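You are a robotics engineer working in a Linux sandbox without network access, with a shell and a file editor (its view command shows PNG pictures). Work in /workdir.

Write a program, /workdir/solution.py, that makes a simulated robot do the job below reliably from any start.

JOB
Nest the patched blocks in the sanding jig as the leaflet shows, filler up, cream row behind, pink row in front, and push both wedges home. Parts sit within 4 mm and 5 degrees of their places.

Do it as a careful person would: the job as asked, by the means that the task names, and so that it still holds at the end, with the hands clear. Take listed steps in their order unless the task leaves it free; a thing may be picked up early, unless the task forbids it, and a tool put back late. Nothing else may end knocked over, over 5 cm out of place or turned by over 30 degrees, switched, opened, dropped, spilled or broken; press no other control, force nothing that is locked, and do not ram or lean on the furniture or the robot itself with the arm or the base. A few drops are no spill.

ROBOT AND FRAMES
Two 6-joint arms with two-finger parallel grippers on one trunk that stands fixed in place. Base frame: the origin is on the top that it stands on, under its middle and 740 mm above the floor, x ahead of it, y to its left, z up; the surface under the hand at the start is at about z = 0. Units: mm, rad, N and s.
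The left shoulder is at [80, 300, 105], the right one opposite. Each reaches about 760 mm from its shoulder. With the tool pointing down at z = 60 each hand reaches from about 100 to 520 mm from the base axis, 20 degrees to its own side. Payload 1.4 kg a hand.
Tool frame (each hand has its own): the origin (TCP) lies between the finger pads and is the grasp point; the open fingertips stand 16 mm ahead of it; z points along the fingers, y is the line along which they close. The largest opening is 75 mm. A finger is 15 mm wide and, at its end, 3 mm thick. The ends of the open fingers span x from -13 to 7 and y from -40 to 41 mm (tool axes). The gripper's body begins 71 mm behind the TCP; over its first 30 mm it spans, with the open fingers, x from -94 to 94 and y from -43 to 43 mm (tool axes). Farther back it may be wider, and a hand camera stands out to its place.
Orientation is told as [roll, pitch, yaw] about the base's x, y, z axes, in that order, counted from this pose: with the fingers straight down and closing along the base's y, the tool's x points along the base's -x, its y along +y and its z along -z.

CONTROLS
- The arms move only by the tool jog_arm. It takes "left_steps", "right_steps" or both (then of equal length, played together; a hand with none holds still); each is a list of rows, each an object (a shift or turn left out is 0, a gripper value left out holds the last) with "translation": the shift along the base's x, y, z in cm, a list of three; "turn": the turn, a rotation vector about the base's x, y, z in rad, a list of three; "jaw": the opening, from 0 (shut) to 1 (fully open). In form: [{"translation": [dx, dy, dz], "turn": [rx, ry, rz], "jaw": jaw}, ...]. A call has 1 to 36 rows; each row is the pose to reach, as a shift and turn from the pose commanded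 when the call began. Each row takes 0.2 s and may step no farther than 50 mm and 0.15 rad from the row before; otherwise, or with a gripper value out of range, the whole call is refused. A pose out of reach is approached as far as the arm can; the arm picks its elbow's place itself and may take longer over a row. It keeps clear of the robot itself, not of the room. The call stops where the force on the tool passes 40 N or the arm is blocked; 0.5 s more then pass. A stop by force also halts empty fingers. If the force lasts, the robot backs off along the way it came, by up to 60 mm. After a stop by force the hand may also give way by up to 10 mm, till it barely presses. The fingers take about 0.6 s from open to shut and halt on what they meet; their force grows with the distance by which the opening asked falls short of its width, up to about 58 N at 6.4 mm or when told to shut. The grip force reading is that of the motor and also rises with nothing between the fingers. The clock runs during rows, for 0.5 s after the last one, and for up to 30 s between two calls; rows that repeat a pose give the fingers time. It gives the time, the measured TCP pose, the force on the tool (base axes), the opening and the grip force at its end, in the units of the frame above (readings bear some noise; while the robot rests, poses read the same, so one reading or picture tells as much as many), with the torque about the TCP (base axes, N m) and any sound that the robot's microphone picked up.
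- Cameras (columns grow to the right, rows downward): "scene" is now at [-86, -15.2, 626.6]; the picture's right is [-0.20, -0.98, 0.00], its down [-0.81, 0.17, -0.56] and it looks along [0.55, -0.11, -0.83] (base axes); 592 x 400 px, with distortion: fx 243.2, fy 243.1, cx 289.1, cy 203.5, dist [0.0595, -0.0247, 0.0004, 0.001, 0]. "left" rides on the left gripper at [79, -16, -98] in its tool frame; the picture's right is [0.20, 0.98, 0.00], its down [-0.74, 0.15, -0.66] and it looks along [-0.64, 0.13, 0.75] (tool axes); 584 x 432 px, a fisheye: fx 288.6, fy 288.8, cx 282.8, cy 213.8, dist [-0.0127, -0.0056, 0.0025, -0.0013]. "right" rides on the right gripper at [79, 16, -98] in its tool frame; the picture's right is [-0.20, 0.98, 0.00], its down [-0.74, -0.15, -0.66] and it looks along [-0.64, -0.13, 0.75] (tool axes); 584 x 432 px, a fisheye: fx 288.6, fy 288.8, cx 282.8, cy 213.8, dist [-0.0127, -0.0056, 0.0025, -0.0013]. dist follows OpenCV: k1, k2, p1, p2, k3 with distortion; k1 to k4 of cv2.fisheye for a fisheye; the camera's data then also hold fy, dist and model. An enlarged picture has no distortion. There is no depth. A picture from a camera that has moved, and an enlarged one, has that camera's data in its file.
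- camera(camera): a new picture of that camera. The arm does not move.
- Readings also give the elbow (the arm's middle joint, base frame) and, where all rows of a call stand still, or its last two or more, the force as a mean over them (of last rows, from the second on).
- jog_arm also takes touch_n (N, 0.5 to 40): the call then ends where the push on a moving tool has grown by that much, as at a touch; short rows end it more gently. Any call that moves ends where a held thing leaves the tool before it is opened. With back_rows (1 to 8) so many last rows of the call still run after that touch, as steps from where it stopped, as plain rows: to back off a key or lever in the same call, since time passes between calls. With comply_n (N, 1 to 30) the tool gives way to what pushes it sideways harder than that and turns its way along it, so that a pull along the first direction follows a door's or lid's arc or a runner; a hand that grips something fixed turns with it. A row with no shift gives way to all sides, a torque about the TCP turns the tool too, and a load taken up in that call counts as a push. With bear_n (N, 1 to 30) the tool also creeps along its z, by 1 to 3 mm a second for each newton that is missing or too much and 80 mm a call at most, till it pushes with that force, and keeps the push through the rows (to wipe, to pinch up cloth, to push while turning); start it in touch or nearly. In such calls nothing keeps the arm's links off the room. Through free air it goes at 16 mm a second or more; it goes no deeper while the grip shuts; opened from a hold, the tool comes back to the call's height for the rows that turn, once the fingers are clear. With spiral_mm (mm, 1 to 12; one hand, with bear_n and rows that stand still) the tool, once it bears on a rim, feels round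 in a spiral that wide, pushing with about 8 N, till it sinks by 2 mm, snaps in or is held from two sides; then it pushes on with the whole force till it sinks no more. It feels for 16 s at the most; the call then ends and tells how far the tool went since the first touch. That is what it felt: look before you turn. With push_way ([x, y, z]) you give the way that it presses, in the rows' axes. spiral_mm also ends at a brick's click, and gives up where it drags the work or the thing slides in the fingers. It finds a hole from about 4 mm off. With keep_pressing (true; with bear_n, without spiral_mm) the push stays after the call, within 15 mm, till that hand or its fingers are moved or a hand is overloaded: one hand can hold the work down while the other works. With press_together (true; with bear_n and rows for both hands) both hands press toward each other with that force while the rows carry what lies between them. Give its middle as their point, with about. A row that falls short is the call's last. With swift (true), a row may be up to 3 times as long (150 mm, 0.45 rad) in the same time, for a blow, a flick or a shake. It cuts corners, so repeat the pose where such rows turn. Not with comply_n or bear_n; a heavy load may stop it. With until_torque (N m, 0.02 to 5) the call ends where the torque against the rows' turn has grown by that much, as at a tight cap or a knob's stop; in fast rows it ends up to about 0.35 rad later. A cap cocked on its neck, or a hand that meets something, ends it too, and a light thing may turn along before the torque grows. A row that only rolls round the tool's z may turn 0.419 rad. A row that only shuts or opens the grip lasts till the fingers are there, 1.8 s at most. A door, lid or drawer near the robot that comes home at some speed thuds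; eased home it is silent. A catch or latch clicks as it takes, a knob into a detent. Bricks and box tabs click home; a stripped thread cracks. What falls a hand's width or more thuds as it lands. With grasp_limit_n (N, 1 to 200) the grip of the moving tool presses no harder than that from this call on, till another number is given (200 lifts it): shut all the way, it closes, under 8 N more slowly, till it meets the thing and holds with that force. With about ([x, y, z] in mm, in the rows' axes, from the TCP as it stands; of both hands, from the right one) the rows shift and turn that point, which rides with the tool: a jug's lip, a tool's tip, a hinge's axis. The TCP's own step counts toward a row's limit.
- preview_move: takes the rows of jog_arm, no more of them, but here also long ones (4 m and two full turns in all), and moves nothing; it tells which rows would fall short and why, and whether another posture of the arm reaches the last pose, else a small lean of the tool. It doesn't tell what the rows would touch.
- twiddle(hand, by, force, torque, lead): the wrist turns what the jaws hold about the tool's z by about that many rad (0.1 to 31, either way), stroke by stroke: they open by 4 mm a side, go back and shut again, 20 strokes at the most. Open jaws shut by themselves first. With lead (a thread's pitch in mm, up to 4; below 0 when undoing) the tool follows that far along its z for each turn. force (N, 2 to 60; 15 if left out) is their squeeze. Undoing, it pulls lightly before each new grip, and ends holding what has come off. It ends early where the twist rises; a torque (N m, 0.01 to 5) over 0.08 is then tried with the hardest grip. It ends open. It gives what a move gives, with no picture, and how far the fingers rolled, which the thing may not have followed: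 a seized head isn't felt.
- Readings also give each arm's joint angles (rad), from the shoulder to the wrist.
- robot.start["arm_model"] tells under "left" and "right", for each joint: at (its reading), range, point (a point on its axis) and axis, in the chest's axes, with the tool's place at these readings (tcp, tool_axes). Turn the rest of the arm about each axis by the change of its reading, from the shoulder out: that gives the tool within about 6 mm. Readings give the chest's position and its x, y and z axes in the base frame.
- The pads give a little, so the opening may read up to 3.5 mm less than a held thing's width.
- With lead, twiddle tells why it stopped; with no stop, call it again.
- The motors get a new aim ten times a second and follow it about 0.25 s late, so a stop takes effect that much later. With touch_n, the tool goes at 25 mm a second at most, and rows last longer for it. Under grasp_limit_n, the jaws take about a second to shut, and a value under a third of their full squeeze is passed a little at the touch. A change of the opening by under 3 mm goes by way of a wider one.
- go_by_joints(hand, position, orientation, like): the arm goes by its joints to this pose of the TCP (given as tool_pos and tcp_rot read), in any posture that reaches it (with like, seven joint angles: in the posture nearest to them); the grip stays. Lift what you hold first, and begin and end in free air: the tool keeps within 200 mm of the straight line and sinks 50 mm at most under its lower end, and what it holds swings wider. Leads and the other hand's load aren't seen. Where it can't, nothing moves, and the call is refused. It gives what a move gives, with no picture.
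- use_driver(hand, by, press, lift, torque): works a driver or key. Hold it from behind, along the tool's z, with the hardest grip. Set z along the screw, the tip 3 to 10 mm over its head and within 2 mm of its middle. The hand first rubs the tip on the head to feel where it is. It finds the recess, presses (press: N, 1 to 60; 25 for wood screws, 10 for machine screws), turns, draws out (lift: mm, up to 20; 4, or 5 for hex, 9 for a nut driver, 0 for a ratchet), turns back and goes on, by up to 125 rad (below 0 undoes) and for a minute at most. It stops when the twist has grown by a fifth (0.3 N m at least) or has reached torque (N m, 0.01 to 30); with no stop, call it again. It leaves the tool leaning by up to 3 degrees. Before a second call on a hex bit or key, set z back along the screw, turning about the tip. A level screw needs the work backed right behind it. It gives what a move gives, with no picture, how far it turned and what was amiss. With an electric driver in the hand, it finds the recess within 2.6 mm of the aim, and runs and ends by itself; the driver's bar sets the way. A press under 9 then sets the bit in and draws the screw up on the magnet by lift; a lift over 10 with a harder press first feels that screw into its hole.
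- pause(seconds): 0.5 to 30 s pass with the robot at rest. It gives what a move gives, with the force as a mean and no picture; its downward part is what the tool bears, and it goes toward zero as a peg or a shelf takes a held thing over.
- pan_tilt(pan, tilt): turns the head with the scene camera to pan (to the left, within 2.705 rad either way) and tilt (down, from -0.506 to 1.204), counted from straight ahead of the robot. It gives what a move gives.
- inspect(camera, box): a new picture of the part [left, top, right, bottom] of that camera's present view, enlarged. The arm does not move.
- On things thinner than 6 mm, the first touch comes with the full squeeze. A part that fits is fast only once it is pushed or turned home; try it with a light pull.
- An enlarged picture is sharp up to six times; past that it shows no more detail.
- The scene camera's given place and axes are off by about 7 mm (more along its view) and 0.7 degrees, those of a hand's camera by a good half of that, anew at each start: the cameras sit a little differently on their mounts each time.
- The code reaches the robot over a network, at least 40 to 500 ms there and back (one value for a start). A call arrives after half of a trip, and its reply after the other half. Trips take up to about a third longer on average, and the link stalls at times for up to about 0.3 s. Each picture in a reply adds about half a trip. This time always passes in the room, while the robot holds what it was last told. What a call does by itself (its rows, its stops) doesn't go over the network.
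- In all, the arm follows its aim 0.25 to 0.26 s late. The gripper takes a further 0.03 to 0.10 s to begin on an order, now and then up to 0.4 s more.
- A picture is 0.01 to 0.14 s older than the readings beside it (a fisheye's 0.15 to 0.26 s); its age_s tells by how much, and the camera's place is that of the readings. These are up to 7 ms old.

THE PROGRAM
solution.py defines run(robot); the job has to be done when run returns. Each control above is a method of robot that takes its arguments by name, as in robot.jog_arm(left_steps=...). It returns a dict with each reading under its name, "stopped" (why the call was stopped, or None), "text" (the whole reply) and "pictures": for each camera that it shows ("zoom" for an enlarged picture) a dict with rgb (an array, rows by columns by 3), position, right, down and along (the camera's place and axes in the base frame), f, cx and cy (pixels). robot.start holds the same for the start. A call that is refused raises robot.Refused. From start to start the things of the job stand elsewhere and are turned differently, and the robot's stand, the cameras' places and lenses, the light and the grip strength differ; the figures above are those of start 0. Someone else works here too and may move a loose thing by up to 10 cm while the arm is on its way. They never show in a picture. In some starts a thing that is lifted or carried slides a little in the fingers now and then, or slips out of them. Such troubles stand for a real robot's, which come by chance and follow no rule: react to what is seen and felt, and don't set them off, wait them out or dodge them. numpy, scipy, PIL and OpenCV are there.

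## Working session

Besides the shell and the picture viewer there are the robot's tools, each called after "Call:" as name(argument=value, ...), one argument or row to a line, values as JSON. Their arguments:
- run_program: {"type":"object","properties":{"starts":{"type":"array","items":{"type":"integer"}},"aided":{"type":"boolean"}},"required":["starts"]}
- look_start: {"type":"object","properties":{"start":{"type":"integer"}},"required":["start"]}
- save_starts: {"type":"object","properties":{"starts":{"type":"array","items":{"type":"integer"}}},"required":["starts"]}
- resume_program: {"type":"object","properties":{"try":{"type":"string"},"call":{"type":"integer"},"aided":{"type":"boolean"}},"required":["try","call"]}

Start 0 reads:
t: 0.0
left_tool_pos: [399.0, 296.9, 131.5]
left_tcp_rot: [-0.007, -0.005, 0.003]
left_wrist_force: [0.1, 0.5, -0.2]
left_torque: [0.02, 0.01, 0.0]
left_opening: 74.8
left_grasp_force: 0.1
left_joint angles: [0.005, 0.433, 0.0, 1.269, 1.433, 1.564, 0.009]
left_elbow: [189.0, 300.8, 347.9]
right_tool_pos: [398.2, -297.7, 131.2]
right_tcp_rot: [0.003, 0.0, -0.005]
right_wrist_force: [-0.1, 0.0, -0.3]
right_torque: [0.0, 0.01, 0.02]
right_opening: 75.1
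right_grasp_force: 0.0
right_joint angles: [0.003, 0.435, 0.0, 1.271, 1.436, 1.567, 0.009]
right_elbow: [190.0, -301.1, 346.5]
chest position: [-0.0, -0.1, 105.0]
chest axes: [[1.0, 0.0, 0.0], [0.0, 1.0, 0.0], [0.0, 0.0, 1.0]]
head pan, tilt: [-0.202, 0.977]
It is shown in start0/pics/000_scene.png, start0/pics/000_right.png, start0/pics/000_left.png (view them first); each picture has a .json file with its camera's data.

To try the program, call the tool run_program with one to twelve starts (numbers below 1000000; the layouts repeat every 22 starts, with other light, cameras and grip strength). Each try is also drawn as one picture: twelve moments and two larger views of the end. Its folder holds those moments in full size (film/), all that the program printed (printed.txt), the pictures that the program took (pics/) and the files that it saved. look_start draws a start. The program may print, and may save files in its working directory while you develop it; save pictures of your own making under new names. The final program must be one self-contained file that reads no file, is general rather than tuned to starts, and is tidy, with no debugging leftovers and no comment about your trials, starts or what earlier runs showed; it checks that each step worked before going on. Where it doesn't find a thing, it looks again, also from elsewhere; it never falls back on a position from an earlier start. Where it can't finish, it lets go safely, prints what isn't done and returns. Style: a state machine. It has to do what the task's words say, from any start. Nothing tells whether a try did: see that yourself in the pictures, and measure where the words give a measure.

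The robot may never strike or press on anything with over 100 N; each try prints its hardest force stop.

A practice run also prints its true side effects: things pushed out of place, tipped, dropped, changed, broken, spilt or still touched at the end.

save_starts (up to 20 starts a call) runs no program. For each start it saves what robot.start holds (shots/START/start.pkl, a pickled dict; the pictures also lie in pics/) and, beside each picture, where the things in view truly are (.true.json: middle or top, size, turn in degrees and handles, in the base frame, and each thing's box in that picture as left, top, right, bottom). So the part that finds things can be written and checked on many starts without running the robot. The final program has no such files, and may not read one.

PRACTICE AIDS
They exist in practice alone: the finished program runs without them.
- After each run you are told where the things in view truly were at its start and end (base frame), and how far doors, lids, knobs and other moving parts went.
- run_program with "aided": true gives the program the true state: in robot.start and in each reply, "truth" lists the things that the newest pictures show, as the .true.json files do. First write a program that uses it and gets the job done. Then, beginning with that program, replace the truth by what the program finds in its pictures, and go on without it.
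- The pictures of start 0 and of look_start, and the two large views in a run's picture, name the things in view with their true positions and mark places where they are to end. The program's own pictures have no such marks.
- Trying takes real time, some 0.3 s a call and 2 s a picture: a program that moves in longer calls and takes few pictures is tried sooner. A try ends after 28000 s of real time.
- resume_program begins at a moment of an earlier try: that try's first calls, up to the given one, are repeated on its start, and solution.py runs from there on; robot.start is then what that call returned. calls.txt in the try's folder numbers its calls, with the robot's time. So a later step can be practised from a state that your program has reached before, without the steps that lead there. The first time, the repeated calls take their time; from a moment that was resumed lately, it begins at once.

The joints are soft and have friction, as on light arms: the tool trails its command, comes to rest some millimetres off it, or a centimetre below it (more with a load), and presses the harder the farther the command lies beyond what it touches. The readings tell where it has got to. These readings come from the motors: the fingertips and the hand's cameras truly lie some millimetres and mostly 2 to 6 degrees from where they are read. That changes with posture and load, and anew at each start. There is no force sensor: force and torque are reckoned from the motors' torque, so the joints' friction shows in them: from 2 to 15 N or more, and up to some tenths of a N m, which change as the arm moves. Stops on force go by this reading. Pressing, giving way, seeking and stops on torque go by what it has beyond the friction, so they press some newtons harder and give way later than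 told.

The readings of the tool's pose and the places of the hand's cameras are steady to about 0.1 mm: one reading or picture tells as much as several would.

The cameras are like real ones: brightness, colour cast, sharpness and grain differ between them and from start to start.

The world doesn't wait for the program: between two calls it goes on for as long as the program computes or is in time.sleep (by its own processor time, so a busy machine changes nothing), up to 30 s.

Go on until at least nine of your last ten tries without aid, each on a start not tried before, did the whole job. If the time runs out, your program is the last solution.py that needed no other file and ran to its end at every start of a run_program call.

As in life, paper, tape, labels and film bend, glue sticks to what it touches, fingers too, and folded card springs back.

```bash
cd /workdir; ls -laR . | head -50; cat start0/pics/*.json; nproc; free -g; python3 --version
```

```text
.:
total 16
drwxr-xr-x  4 agent agent 4096 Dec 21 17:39 .
drwxr-xr-x 22 root  root  4096 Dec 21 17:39 ..
drwxr-xr-x  2 agent agent 4096 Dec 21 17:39 pics
drwxr-xr-x  3 agent agent 4096 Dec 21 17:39 start0

./pics:
total 8
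drwxr-xr-x 2 agent agent 4096 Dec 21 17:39 .
drwxr-xr-x 4 agent agent 4096 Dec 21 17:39 ..

./start0:
total 12
drwxr-xr-x 3 agent agent 4096 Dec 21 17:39 .
drwxr-xr-x 4 agent agent 4096 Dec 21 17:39 ..
drwxr-xr-x 2 agent agent 4096 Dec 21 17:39 pics

./start0/pics:
total 948
drwxr-xr-x 2 agent agent   4096 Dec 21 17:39 .
drwxr-xr-x 3 agent agent   4096 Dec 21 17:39 ..
-rw-r--r-- 1 agent agent    274 Jan  1  1970 000_left.json
-rw-r--r-- 1 agent agent 320482 Jan  1  1970 000_left.png
-rw-r--r-- 1 agent agent    274 Jan  1  1970 000_right.json
-rw-r--r-- 1 agent agent 302628 Jan  1  1970 000_right.png
-rw-r--r-- 1 agent agent    273 Jan  1  1970 000_scene.json
-rw-r--r-- 1 agent agent 319580 Jan  1  1970 000_scene.png
{"position": [320.1, 281.3, 228.9], "right": [-0.2066, 0.9784, -0.0072], "down": [0.7333, 0.1598, 0.6608], "along": [0.6477, 0.1313, -0.7505], "f": 288.6, "cx": 282.8, "cy": 213.8, "fy": 288.8, "dist": [-0.0127, -0.0056, 0.0025, -0.0013], "model": "fisheye", "age_s": 0.201}{"position": [319.8, -282.3, 228.2], "right": [0.2079, 0.9782, 0.005], "down": [0.7363, -0.1598, 0.6576], "along": [0.6439, -0.1331, -0.7534], "f": 288.6, "cx": 282.8, "cy": 213.8, "fy": 288.8, "dist": [-0.0127, -0.0056, 0.0025, -0.0013], "model": "fisheye", "age_s": 0.186}{"position": [-86.0, -15.2, 626.6], "right": [-0.2017, -0.9795, 0.0], "down": [-0.8119, 0.1672, -0.5593], "along": [0.5478, -0.1128, -0.8289], "f": 243.2, "cx": 289.1, "cy": 203.5, "fy": 243.1, "dist": [0.0595, -0.0247, 0.0004, 0.001, 0], "model": "radial", "age_s": 0.032}2
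               total        used        free      shared  buff/cache   available
Mem:               3           0           3           0           0           3
Swap:              0           0           0
Python 3.13.15
```

View /workdir/start0/pics/000_scene.png

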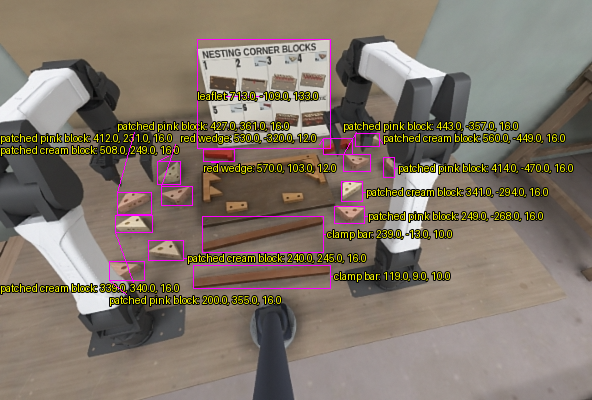

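View /workdir/start0/pics/000_right.png

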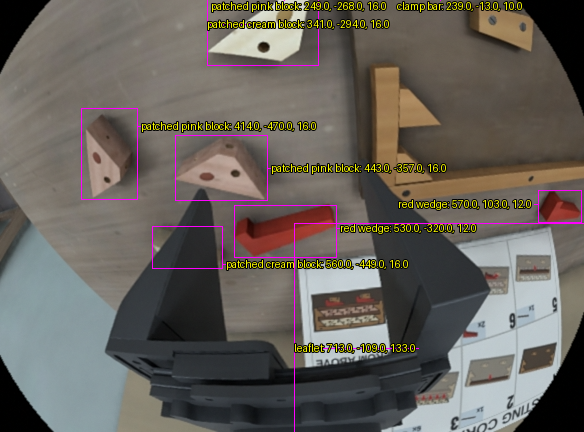

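View /workdir/start0/pics/000_left.png

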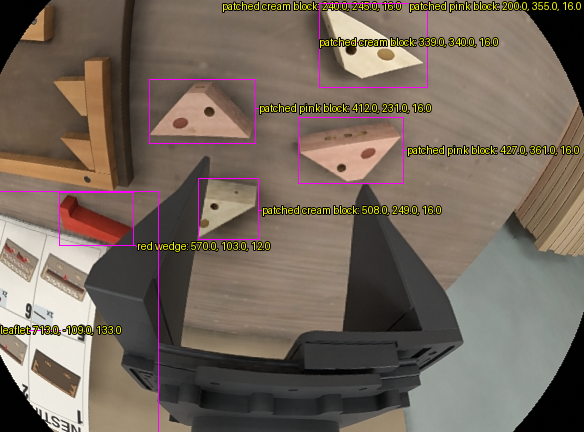

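Call:
save_starts(
  starts=[0,1,2,3,4,5,6,7,8,9,10,11,12,13,14,15,16,17,18,19],
)

```text
shots/0: start.pkl, pics/000_scene.true.json, pics/000_right.true.json, pics/000_left.true.json
shots/1: start.pkl, pics/000_scene.true.json, pics/000_right.true.json, pics/000_left.true.json
shots/2: start.pkl, pics/000_scene.true.json, pics/000_right.true.json, pics/000_left.true.json
shots/3: start.pkl, pics/000_scene.true.json, pics/000_right.true.json, pics/000_left.true.json
shots/4: start.pkl, pics/000_scene.true.json, pics/000_right.true.json, pics/000_left.true.json
shots/5: start.pkl, pics/000_scene.true.json, pics/000_right.true.json, pics/000_left.true.json
shots/6: start.pkl, pics/000_scene.true.json, pics/000_right.true.json, pics/000_left.true.json
shots/7: start.pkl, pics/000_scene.true.json, pics/000_right.true.json, pics/000_left.true.json
shots/8: start.pkl, pics/000_scene.true.json, pics/000_right.true.json, pics/000_left.true.json
shots/9: start.pkl, pics/000_scene.true.json, pics/000_right.true.json, pics/000_left.true.json
shots/10: start.pkl, pics/000_scene.true.json, pics/000_right.true.json, pics/000_left.true.json
shots/11: start.pkl, pics/000_scene.true.json, pics/000_right.true.json, pics/000_left.true.json
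shots/12: start.pkl, pics/000_scene.true.json, pics/000_right.true.json, pics/000_left.true.json
shots/13: start.pkl, pics/000_scene.true.json, pics/000_right.true.json, pics/000_left.true.json
shots/14: start.pkl, pics/000_scene.true.json, pics/000_right.true.json, pics/000_left.true.json
shots/15: start.pkl, pics/000_scene.true.json, pics/000_right.true.json, pics/000_left.true.json
shots/16: start.pkl, pics/000_scene.true.json, pics/000_right.true.json, pics/000_left.true.json
shots/17: start.pkl, pics/000_scene.true.json, pics/000_right.true.json, pics/000_left.true.json
shots/18: start.pkl, pics/000_scene.true.json, pics/000_right.true.json, pics/000_left.true.json
shots/19: start.pkl, pics/000_scene.true.json, pics/000_right.true.json, pics/000_left.true.json
```

```bash
cd /workdir; cat > solution.py <<'E'
import numpy as np
from PIL import Image
def run(robot):
    print(robot.start.keys())
    print(robot.start.get('text'))
    print(robot.start.get('truth'))
    print(robot.start['arm_model'])
    r=robot.inspect(camera='scene',box=[190,35,340,145])
    print(r['text'])
    print({k:v for k,v in r['pictures']['zoom'].items() if k!='rgb'}, r['pictures']['zoom']['rgb'].shape)
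    r=robot.inspect(camera='scene',box=[195,50,270,100])
    r=robot.inspect(camera='scene',box=[260,50,335,100])
    r=robot.inspect(camera='scene',box=[195,92,270,142])
    r=robot.inspect(camera='scene',box=[260,92,335,142])
    r=robot.inspect(camera='scene',box=[180,135,350,300])
    r=robot.inspect(camera='right',box=[290,220,584,432])
    r=robot.inspect(camera='right',box=[300,280,400,350])
E
```

```text
(no output)
```

Call:
run_program(
  starts=[0],
  aided=true,
)

```text
start 0: the program ran to its end; ended at 5 s after 8 calls; force stops 0; side effects: none; picture: runs/002_start0/film.png
truly, at the start (base frame, mm): patched cream block middle [240.0, 245.0, 16.0], turned -109.0 degrees; patched cream block middle [339.0, 340.0, 16.0], turned -102.0 degrees; patched cream block middle [341.0, -294.0, 16.0], turned -65.0 degrees; patched cream block middle [508.0, 249.0, 16.0], turned 137.0 degrees; patched cream block middle [560.0, -449.0, 16.0], turned -130.0 degrees; patched pink block middle [249.0, -268.0, 16.0], turned 74.0 degrees; patched pink block middle [200.0, 355.0, 16.0], turned 73.0 degrees; patched pink block middle [414.0, -470.0, 16.0], turned -29.0 degrees; patched pink block middle [412.0, 231.0, 16.0], turned 97.0 degrees; patched pink block middle [443.0, -357.0, 16.0], turned 63.0 degrees; patched pink block middle [427.0, 361.0, 16.0], turned -65.0 degrees; clamp bar middle [119.0, 9.0, 10.0], turned -95.0 degrees; clamp bar middle [239.0, -13.0, 10.0], turned -87.0 degrees; red wedge middle [570.0, 103.0, 12.0], turned -96.0 degrees; red wedge middle [530.0, -320.0, 12.0], turned -70.0 degrees; leaflet middle [713.0, -109.0, 133.0], turned -92.0 degrees
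truly, at the end (base frame, mm): patched cream block middle [240.0, 245.0, 16.0], turned -109.0 degrees; patched cream block middle [339.0, 340.0, 16.0], turned -102.0 degrees; patched cream block middle [341.0, -294.0, 16.0], turned -65.0 degrees; patched cream block middle [508.0, 249.0, 16.0], turned 137.0 degrees; patched cream block middle [560.0, -449.0, 16.0], turned -130.0 degrees; patched pink block middle [249.0, -268.0, 16.0], turned 74.0 degrees; patched pink block middle [200.0, 355.0, 16.0], turned 73.0 degrees; patched pink block middle [414.0, -470.0, 16.0], turned -29.0 degrees; patched pink block middle [412.0, 231.0, 16.0], turned 97.0 degrees; patched pink block middle [443.0, -357.0, 16.0], turned 63.0 degrees; patched pink block middle [427.0, 361.0, 16.0], turned -65.0 degrees; clamp bar middle [119.0, 9.0, 10.0], turned -95.0 degrees; clamp bar middle [239.0, -13.0, 10.0], turned -87.0 degrees; red wedge middle [570.0, 103.0, 12.0], turned -96.0 degrees; red wedge middle [530.0, -320.0, 12.0], turned -70.0 degrees; leaflet middle [713.0, -109.0, 133.0], turned -92.0 degrees
: [84.0, 36.0, 31.0], 'yaw': -65.0, 'tilt': 0, 'foot_top_z': [0.0, 31.0]}, {'name': 'clamp bar', 'centre': [119.0, 9.0, 10.0], 'size': [342.0, 20.0, 20.0], 'yaw': -95.0, 'tilt': 0, 'foot_top_z': [0.0, 20.0]}, {'name': 'clamp bar', 'centre': [239.0, -13.0, 10.0], 'size': [342.0, 20.0, 20.0], 'yaw': -87.0, 'tilt': 0, 'foot_top_z': [0.0, 20.0]}, {'name': 'red wedge', 'centre': [570.0, 103.0, 12.0], 'size': [100.0, 38.0, 24.0], 'yaw': -96.0, 'tilt': 0, 'foot_top_z': [0.0, 24.0]}, {'name': 'red wedge', 'centre': [530.0, -320.0, 12.0], 'size': [100.0, 38.0, 24.0], 'yaw': -70.0, 'tilt': 0, 'foot_top_z': [0.0, 24.0]}, {'name': 'leaflet', 'centre': [713.0, -109.0, 133.0], 'size': [420.0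, 193.0, 265.0], 'yaw': -92.0, 'tilt': 0, 'foot_top_z': [0.0, 265.0]}]
{'left': {'at': [0.00454, 0.43354, 0.0, 1.26851, 1.43361, 1.56416, 0.00838], 'range': [[-2.58309, 3.01942], [-1.53589, 2.05949], [0.0, 0.0], [0.03491, 3.05433], [-1.53589, 1.53589], [0.03491, 3.10669], [-2.05949, 2.05949]], 'point': [[60.0, 300.0, -40.9], [80.0, 299.9, 0.0], [80.0, 299.9, 0.0], [190.9, 299.4, 239.6], [441.6, 298.3, 267.1], [481.6, 298.1, 193.3], [442.3, 298.1, 157.8]], 'axis': [[0.0, 0.0, -1.0], [0.0045, 1.0, 0.0], [0.0, 0.0, 0.0], [0.0045, 1.0, 0.0], [0.0045, 1.0, 0.0], [1.0, -0.0045, 0.0061], [-0.0061, 0.0067, 1.0]], 'slides': [False, False, False, False, False, False, False], 'tcp': [399.1, 297.0, 26.5], 'tool_axes': [[-1.0, -0.0039, -0.006], [-0.0038, 1.0, -0.0067], [0.0061, -0.0067, -1.0]]}, 'right': {'at': [0.00314, 0.43424, 0.0, 1.26973, 1.43676, 1.56696, 0.0082], 'range': [[-2.58309, 3.01942], [-1.53589, 2.05949], [0.0, 0.0], [0.03491, 3.05433], [-1.53589, 1.53589], [0.03491, 3.10669], [-2.05949, 2.05949]], 'point': [[60.0, -300.0, -40.9], [80.0, -299.9, 0.0], [80.0, -299.9, 0.0], [191.1, -299.6, 239.5], [441.8, -298.8, 266.5], [481.4, -298.7, 192.5], [441.9, -298.6, 157.2]], 'axis': [[0.0, 0.0, 1.0], [-0.0032, 1.0, 0.0], [0.0, 0.0, 0.0], [-0.0032, 1.0, 0.0], [-0.0032, 1.0, 0.0], [-1.0, -0.0032, -0.0009], [0.0009, 0.0038, -1.0]], 'slides': [False, False, False, False, False, False, False], 'tcp': [398.1, -297.9, 26.2], 'tool_axes': [[-1.0, 0.005, -0.0008], [0.005, 1.0, 0.0038], [0.0009, 0.0038, -1.0]]}}
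3.72 times; it has an f, cx and cy of its own
{'position': array([-86. , -15.2, 626.6]), 'right': array([-0.2017, -0.9795,  0.    ]), 'down': array([-0.8119,  0.1672, -0.5593]), 'along': array([ 0.5478, -0.1128, -0.8289]), 'f': 905.6, 'cx': 384.3, 'cy': 614.6, 'age_s': 0.045} (399, 592, 3)
```

```bash
cd /workdir; ls -R runs shots/0; cat runs/002_start0/printed.txt | head -60; cat runs/002_start0/calls.txt; cat shots/0/pics/000_scene.true.json
```

```text
runs:
002_start0

runs/002_start0:
calls.txt
film
film.png
pics
printed.txt
solution.py

runs/002_start0/film:
00_0s.png
01_0s.png
02_0s.png
03_0s.png
04_0s.png
05_0s.png
06_5s.png
07_5s.png
08_5s.png
09_5s.png
10_5s.png
11_5s.png

runs/002_start0/pics:
000_left.json
000_left.png
000_right.json
000_right.png
000_scene.json
000_scene.png
001_zoom.json
001_zoom.png
002_zoom.json
002_zoom.png
003_zoom.json
003_zoom.png
004_zoom.json
004_zoom.png
005_zoom.json
005_zoom.png
006_zoom.json
006_zoom.png
007_zoom.json
007_zoom.png
008_zoom.json
008_zoom.png

shots/0:
pics
start.pkl

shots/0/pics:
000_left.json
000_left.png
000_left.true.json
000_right.json
000_right.png
000_right.true.json
000_scene.json
000_scene.png
000_scene.true.json
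dict_keys(['stopped', 'text', 't', 'left_tool_pos', 'left_tcp_rot', 'left_wrist_force', 'left_torque', 'left_opening', 'left_grasp_force', 'left_joint angles', 'left_elbow', 'right_tool_pos', 'right_tcp_rot', 'right_wrist_force', 'right_torque', 'right_opening', 'right_grasp_force', 'right_joint angles', 'right_elbow', 'chest position', 'chest axes', 'head pan, tilt', 'truth', 'pictures', 'arm_model'])
t: 0.0
left_tool_pos: [399.0, 296.9, 131.5]
left_tcp_rot: [-0.007, -0.005, 0.003]
left_wrist_force: [0.1, 0.5, -0.2]
left_torque: [0.02, 0.01, 0.0]
left_opening: 74.8
left_grasp_force: 0.1
left_joint angles: [0.005, 0.433, 0.0, 1.269, 1.433, 1.564, 0.009]
left_elbow: [189.0, 300.8, 347.9]
right_tool_pos: [398.2, -297.7, 131.2]
right_tcp_rot: [0.003, 0.0, -0.005]
right_wrist_force: [-0.1, 0.0, -0.3]
right_torque: [0.0, 0.01, 0.02]
right_opening: 75.1
right_grasp_force: 0.0
right_joint angles: [0.003, 0.435, 0.0, 1.271, 1.436, 1.567, 0.009]
right_elbow: [190.0, -301.1, 346.5]
chest position: [-0.0, -0.1, 105.0]
chest axes: [[1.0, 0.0, 0.0], [0.0, 1.0, 0.0], [0.0, 0.0, 1.0]]
head pan, tilt: [-0.202, 0.977]
[{'name': 'patched cream block', 'centre': [240.0, 245.0, 16.0], 'size': [84.0, 36.0, 31.0], 'yaw': -109.0, 'tilt': 0, 'foot_top_z': [0.0, 31.0]}, {'name': 'patched cream block', 'centre': [339.0, 340.0, 16.0], 'size': [84.0, 36.0, 31.0], 'yaw': -102.0, 'tilt': 0, 'foot_top_z': [0.0, 31.0]}, {'name': 'patched cream block', 'centre': [341.0, -294.0, 16.0], 'size': [84.0, 36.0, 31.0], 'yaw': -65.0, 'tilt': 0, 'foot_top_z': [0.0, 31.0]}, {'name': 'patched cream block', 'centre': [508.0, 249.0, 16.0], 'size': [84.0, 36.0, 31.0], 'yaw': 137.0, 'tilt': 0, 'foot_top_z': [0.0, 31.0]}, {'name': 'patched cream block', 'centre': [560.0, -449.0, 16.0], 'size': [84.0, 36.0, 31.0], 'yaw':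 -130.0, 'tilt': 0, 'foot_top_z': [0.0, 31.0]}, {'name': 'patched pink block', 'centre': [249.0, -268.0, 16.0], 'size': [84.0, 36.0, 31.0], 'yaw': 74.0, 'tilt': 0, 'foot_top_z': [0.0, 31.0]}, {'name': 'patched pink block', 'centre': [200.0, 355.0, 16.0], 'size': [84.0, 36.0, 31.0], 'yaw': 73.0, 'tilt': 0, 'foot_top_z': [0.0, 31.0]}, {'name': 'patched pink block', 'centre': [414.0, -470.0, 16.0], 'size': [84.0, 36.0, 31.0], 'yaw': -29.0, 'tilt': 0, 'foot_top_z': [0.0, 31.0]}, {'name': 'patched pink block', 'centre': [412.0, 231.0, 16.0], 'size': [84.0, 36.0, 31.0], 'yaw': 97.0, 'tilt': 0, 'foot_top_z': [0.0, 31.0]}, {'name': 'patched pink block', 'centre': [443.0, -357.0, 16.0], 'size': [84.0, 36.0, 31.0], 'yaw': 63.0, 'tilt': 0, 'foot_top_z': [0.0, 31.0]}, {'name': 'patched pink block', 'centre': [427.0, 361.0, 16.0], 'size': [84.0, 36.0, 31.0], 'yaw': -65.0, 'tilt': 0, 'foot_top_z': [0.0, 31.0]}, {'name': 'clamp bar', 'centre': [119.0, 9.0, 10.0], 'size': [342.0, 20.0, 20.0], 'yaw': -95.0, 'tilt': 0, 'foot_top_z': [0.0, 20.0]}, {'name': 'clamp bar', 'centre': [239.0, -13.0, 10.0], 'size': [342.0, 20.0, 20.0], 'yaw': -87.0, 'tilt': 0, 'foot_top_z': [0.0, 20.0]}, {'name': 'red wedge', 'centre': [570.0, 103.0, 12.0], 'size': [100.0, 38.0, 24.0], 'yaw': -96.0, 'tilt': 0, 'foot_top_z': [0.0, 24.0]}, {'name': 'red wedge', 'centre': [530.0, -320.0, 12.0], 'size': [100.0, 38.0, 24.0], 'yaw': -70.0, 'tilt': 0, 'foot_top_z': [0.0, 24.0]}, {'name': 'leaflet', 'centre': [713.0, -109.0, 133.0], 'size': [420.0, 193.0, 265.0], 'yaw': -92.0, 'tilt': 0, 'foot_top_z': [0.0, 265.0]}]
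{'left': {'at': [0.00454, 0.43354, 0.0, 1.26851, 1.43361, 1.56416, 0.00838], 'range': [[-2.58309, 3.01942], [-1.53589, 2.05949], [0.0, 0.0], [0.03491, 3.05433], [-1.53589, 1.53589], [0.03491, 3.10669], [-2.05949, 2.05949]], 'point': [[60.0, 300.0, -40.9], [80.0, 299.9, 0.0], [80.0, 299.9, 0.0], [190.9, 299.4, 239.6], [441.6, 298.3, 267.1], [481.6, 298.1, 193.3], [442.3, 298.1, 157.8]], 'axis': [[0.0, 0.0, -1.0], [0.0045, 1.0, 0.0], [0.0, 0.0, 0.0], [0.0045, 1.0, 0.0], [0.0045, 1.0, 0.0], [1.0, -0.0045, 0.0061], [-0.0061, 0.0067, 1.0]], 'slides': [False, False, False, False, False, False, False], 'tcp': [399.1, 297.0, 26.5], 'tool_axes': [[-1.0, -0.0039, -0.006], [-0.0038, 1.0, -0.0067], [0.0061, -0.0067, -1.0]]}, 'right': {'at': [0.00314, 0.43424, 0.0, 1.26973, 1.43676, 1.56696, 0.0082], 'range': [[-2.58309, 3.01942], [-1.53589, 2.05949], [0.0, 0.0], [0.03491, 3.05433], [-1.53589, 1.53589], [0.03491, 3.10669], [-2.05949, 2.05949]], 'point': [[60.0, -300.0, -40.9], [80.0, -299.9, 0.0], [80.0, -299.9, 0.0], [191.1, -299.6, 239.5], [441.8, -298.8, 266.5], [481.4, -298.7, 192.5], [441.9, -298.6, 157.2]], 'axis': [[0.0, 0.0, 1.0], [-0.0032, 1.0, 0.0], [0.0, 0.0, 0.0], [-0.0032, 1.0, 0.0], [-0.0032, 1.0, 0.0], [-1.0, -0.0032, -0.0009], [0.0009, 0.0038, -1.0]], 'slides': [False, False, False, False, False, False, False], 'tcp': [398.1, -297.9, 26.2], 'tool_axes': [[-1.0, 0.005, -0.0008], [0.005, 1.0, 0.0038], [0.0009, 0.0038, -1.0]]}}
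3.72 times; it has an f, cx and cy of its own
{'position': array([-86. , -15.2, 626.6]), 'right': array([-0.2017, -0.9795,  0.    ]), 'down': array([-0.8119,  0.1672, -0.5593]), 'along': array([ 0.5478, -0.1128, -0.8289]), 'f': 905.6, 'cx': 384.3, 'cy': 614.6, 'age_s': 0.045} (399, 592, 3)
1 0.3 s inspect
2 0.9 s inspect
3 1.4 s inspect
4 1.9 s inspect
5 2.5 s inspect
6 3.1 s inspect
7 3.7 s inspect
8 4.2 s inspect
{"time_s": 0.0, "things": [{"name": "patched cream block", "centre": [240.0, 245.0, 16.0], "size": [84.0, 36.0, 31.0], "yaw": -109.0, "tilt": 0, "foot_top_z": [0.0, 31.0], "box": [148, 240, 183, 260]}, {"name": "patched cream block", "centre": [339.0, 340.0, 16.0], "size": [84.0, 36.0, 31.0], "yaw": -102.0, "tilt": 0, "foot_top_z": [0.0, 31.0], "box": [115, 215, 152, 232]}, {"name": "patched cream block", "centre": [341.0, -294.0, 16.0], "size": [84.0, 36.0, 31.0], "yaw": -65.0, "tilt": 0, "foot_top_z": [0.0, 31.0], "box": [341, 181, 362, 201]}, {"name": "patched cream block", "centre": [508.0, 249.0, 16.0], "size": [84.0, 36.0, 31.0], "yaw": 137.0, "tilt": 0, "foot_top_z": [0.0, 31.0], "box": [157, 161, 180, 184]}, {"name": "patched cream block", "centre": [560.0, -449.0, 16.0], "size": [84.0, 36.0, 31.0], "yaw": -130.0, "tilt": 0, "foot_top_z": [0.0, 31.0], "box": [355, 133, 379, 146]}, {"name": "patched pink block", "centre": [249.0, -268.0, 16.0], "size": [84.0, 36.0, 31.0], "yaw": 74.0, "tilt": 0, "foot_top_z": [0.0, 31.0], "box": [334, 206, 364, 223]}, {"name": "patched pink block", "centre": [200.0, 355.0, 16.0], "size": [84.0, 36.0, 31.0], "yaw": 73.0, "tilt": 0, "foot_top_z": [0.0, 31.0], "box": [109, 261, 144, 280]}, {"name": "patched pink block", "centre": [414.0, -470.0, 16.0], "size": [84.0, 36.0, 31.0], "yaw": -29.0, "tilt": 0, "foot_top_z": [0.0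, 31.0], "box": [383, 157, 394, 177]}, {"name": "patched pink block", "centre": [412.0, 231.0, 16.0], "size": [84.0, 36.0, 31.0], "yaw": 97.0, "tilt": 0, "foot_top_z": [0.0, 31.0], "box": [161, 186, 192, 205]}, {"name": "patched pink block", "centre": [443.0, -357.0, 16.0], "size": [84.0, 36.0, 31.0], "yaw": 63.0, "tilt": 0, "foot_top_z": [0.0, 31.0], "box": [343, 154, 370, 171]}, {"name": "patched pink block", "centre": [427.0, 361.0, 16.0], "size": [84.0, 36.0, 31.0], "yaw": -65.0, "tilt": 0, "foot_top_z": [0.0, 31.0], "box": [117, 192, 151, 214]}, {"name": "clamp bar", "centre": [119.0, 9.0, 10.0], "size": [342.0, 20.0, 20.0], "yaw": -95.0, "tilt": 0, "foot_top_z": [0.0, 20.0], "box": [193, 265, 330, 288]}, {"name": "clamp bar", "centre": [239.0, -13.0, 10.0], "size": [342.0, 20.0, 20.0], "yaw": -87.0, "tilt": 0, "foot_top_z": [0.0, 20.0], "box": [202, 216, 323, 252]}, {"name": "red wedge", "centre": [570.0, 103.0, 12.0], "size": [100.0, 38.0, 24.0], "yaw": -96.0, "tilt": 0, "foot_top_z": [0.0, 24.0], "box": [203, 149, 234, 161]}, {"name": "red wedge", "centre": [530.0, -320.0, 12.0], "size": [100.0, 38.0, 24.0], "yaw": -70.0, "tilt": 0, "foot_top_z": [0.0, 24.0], "box": [323, 138, 352, 154]}, {"name": "leaflet", "centre": [713.0, -109.0, 133.0], "size": [420.0, 193.0, 265.0], "yaw": -92.0, "tilt": 0, "foot_top_z": [0.0, 265.0], "box": [197, 39, 330, 148]}]}
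```

View /workdir/runs/002_start0/film.png

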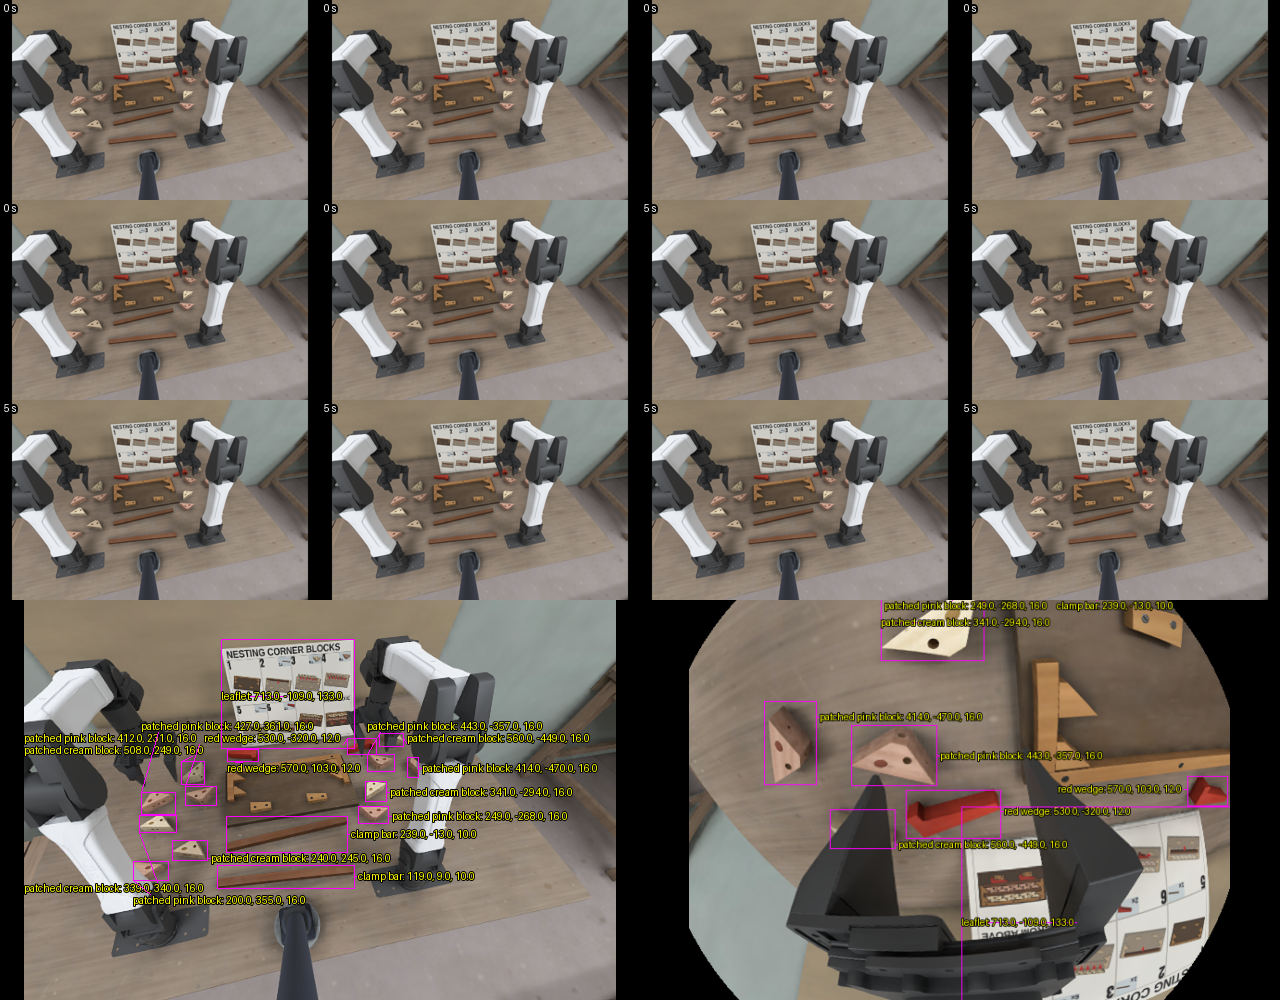

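View /workdir/runs/002_start0/pics/001_zoom.png

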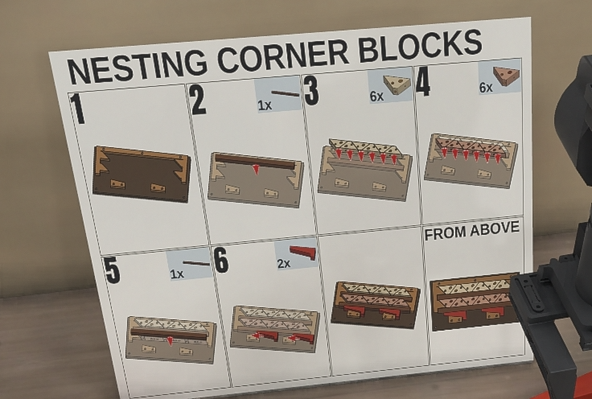

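```bash
cd /workdir; mkdir -p v; cat > mont.py <<'E'
import sys
from PIL import Image
def mont(files,out,cols=2,scale=1):
    ims=[Image.open(f).convert('RGB') for f in files]
    w=max(i.width for i in ims);h=max(i.height for i in ims)
    rows=(len(ims)+cols-1)//cols
    M=Image.new('RGB',(w*cols,h*rows))
    for k,i in enumerate(ims): M.paste(i,((k%cols)*w,(k//cols)*h))
    if scale!=1: M=M.resize((int(M.width*scale),int(M.height*scale)),Image.LANCZOS)
    M.save(out)
if __name__=='__main__':
    mont(sys.argv[4:],sys.argv[1],int(sys.argv[2]),float(sys.argv[3]))
E
python3 mont.py v/a.png 2 1 runs/002_start0/pics/00[2-5]_zoom.png;python3 mont.py v/b.png 2 1 runs/002_start0/pics/00[6-8]_zoom.png
```

```text
(no output)
```

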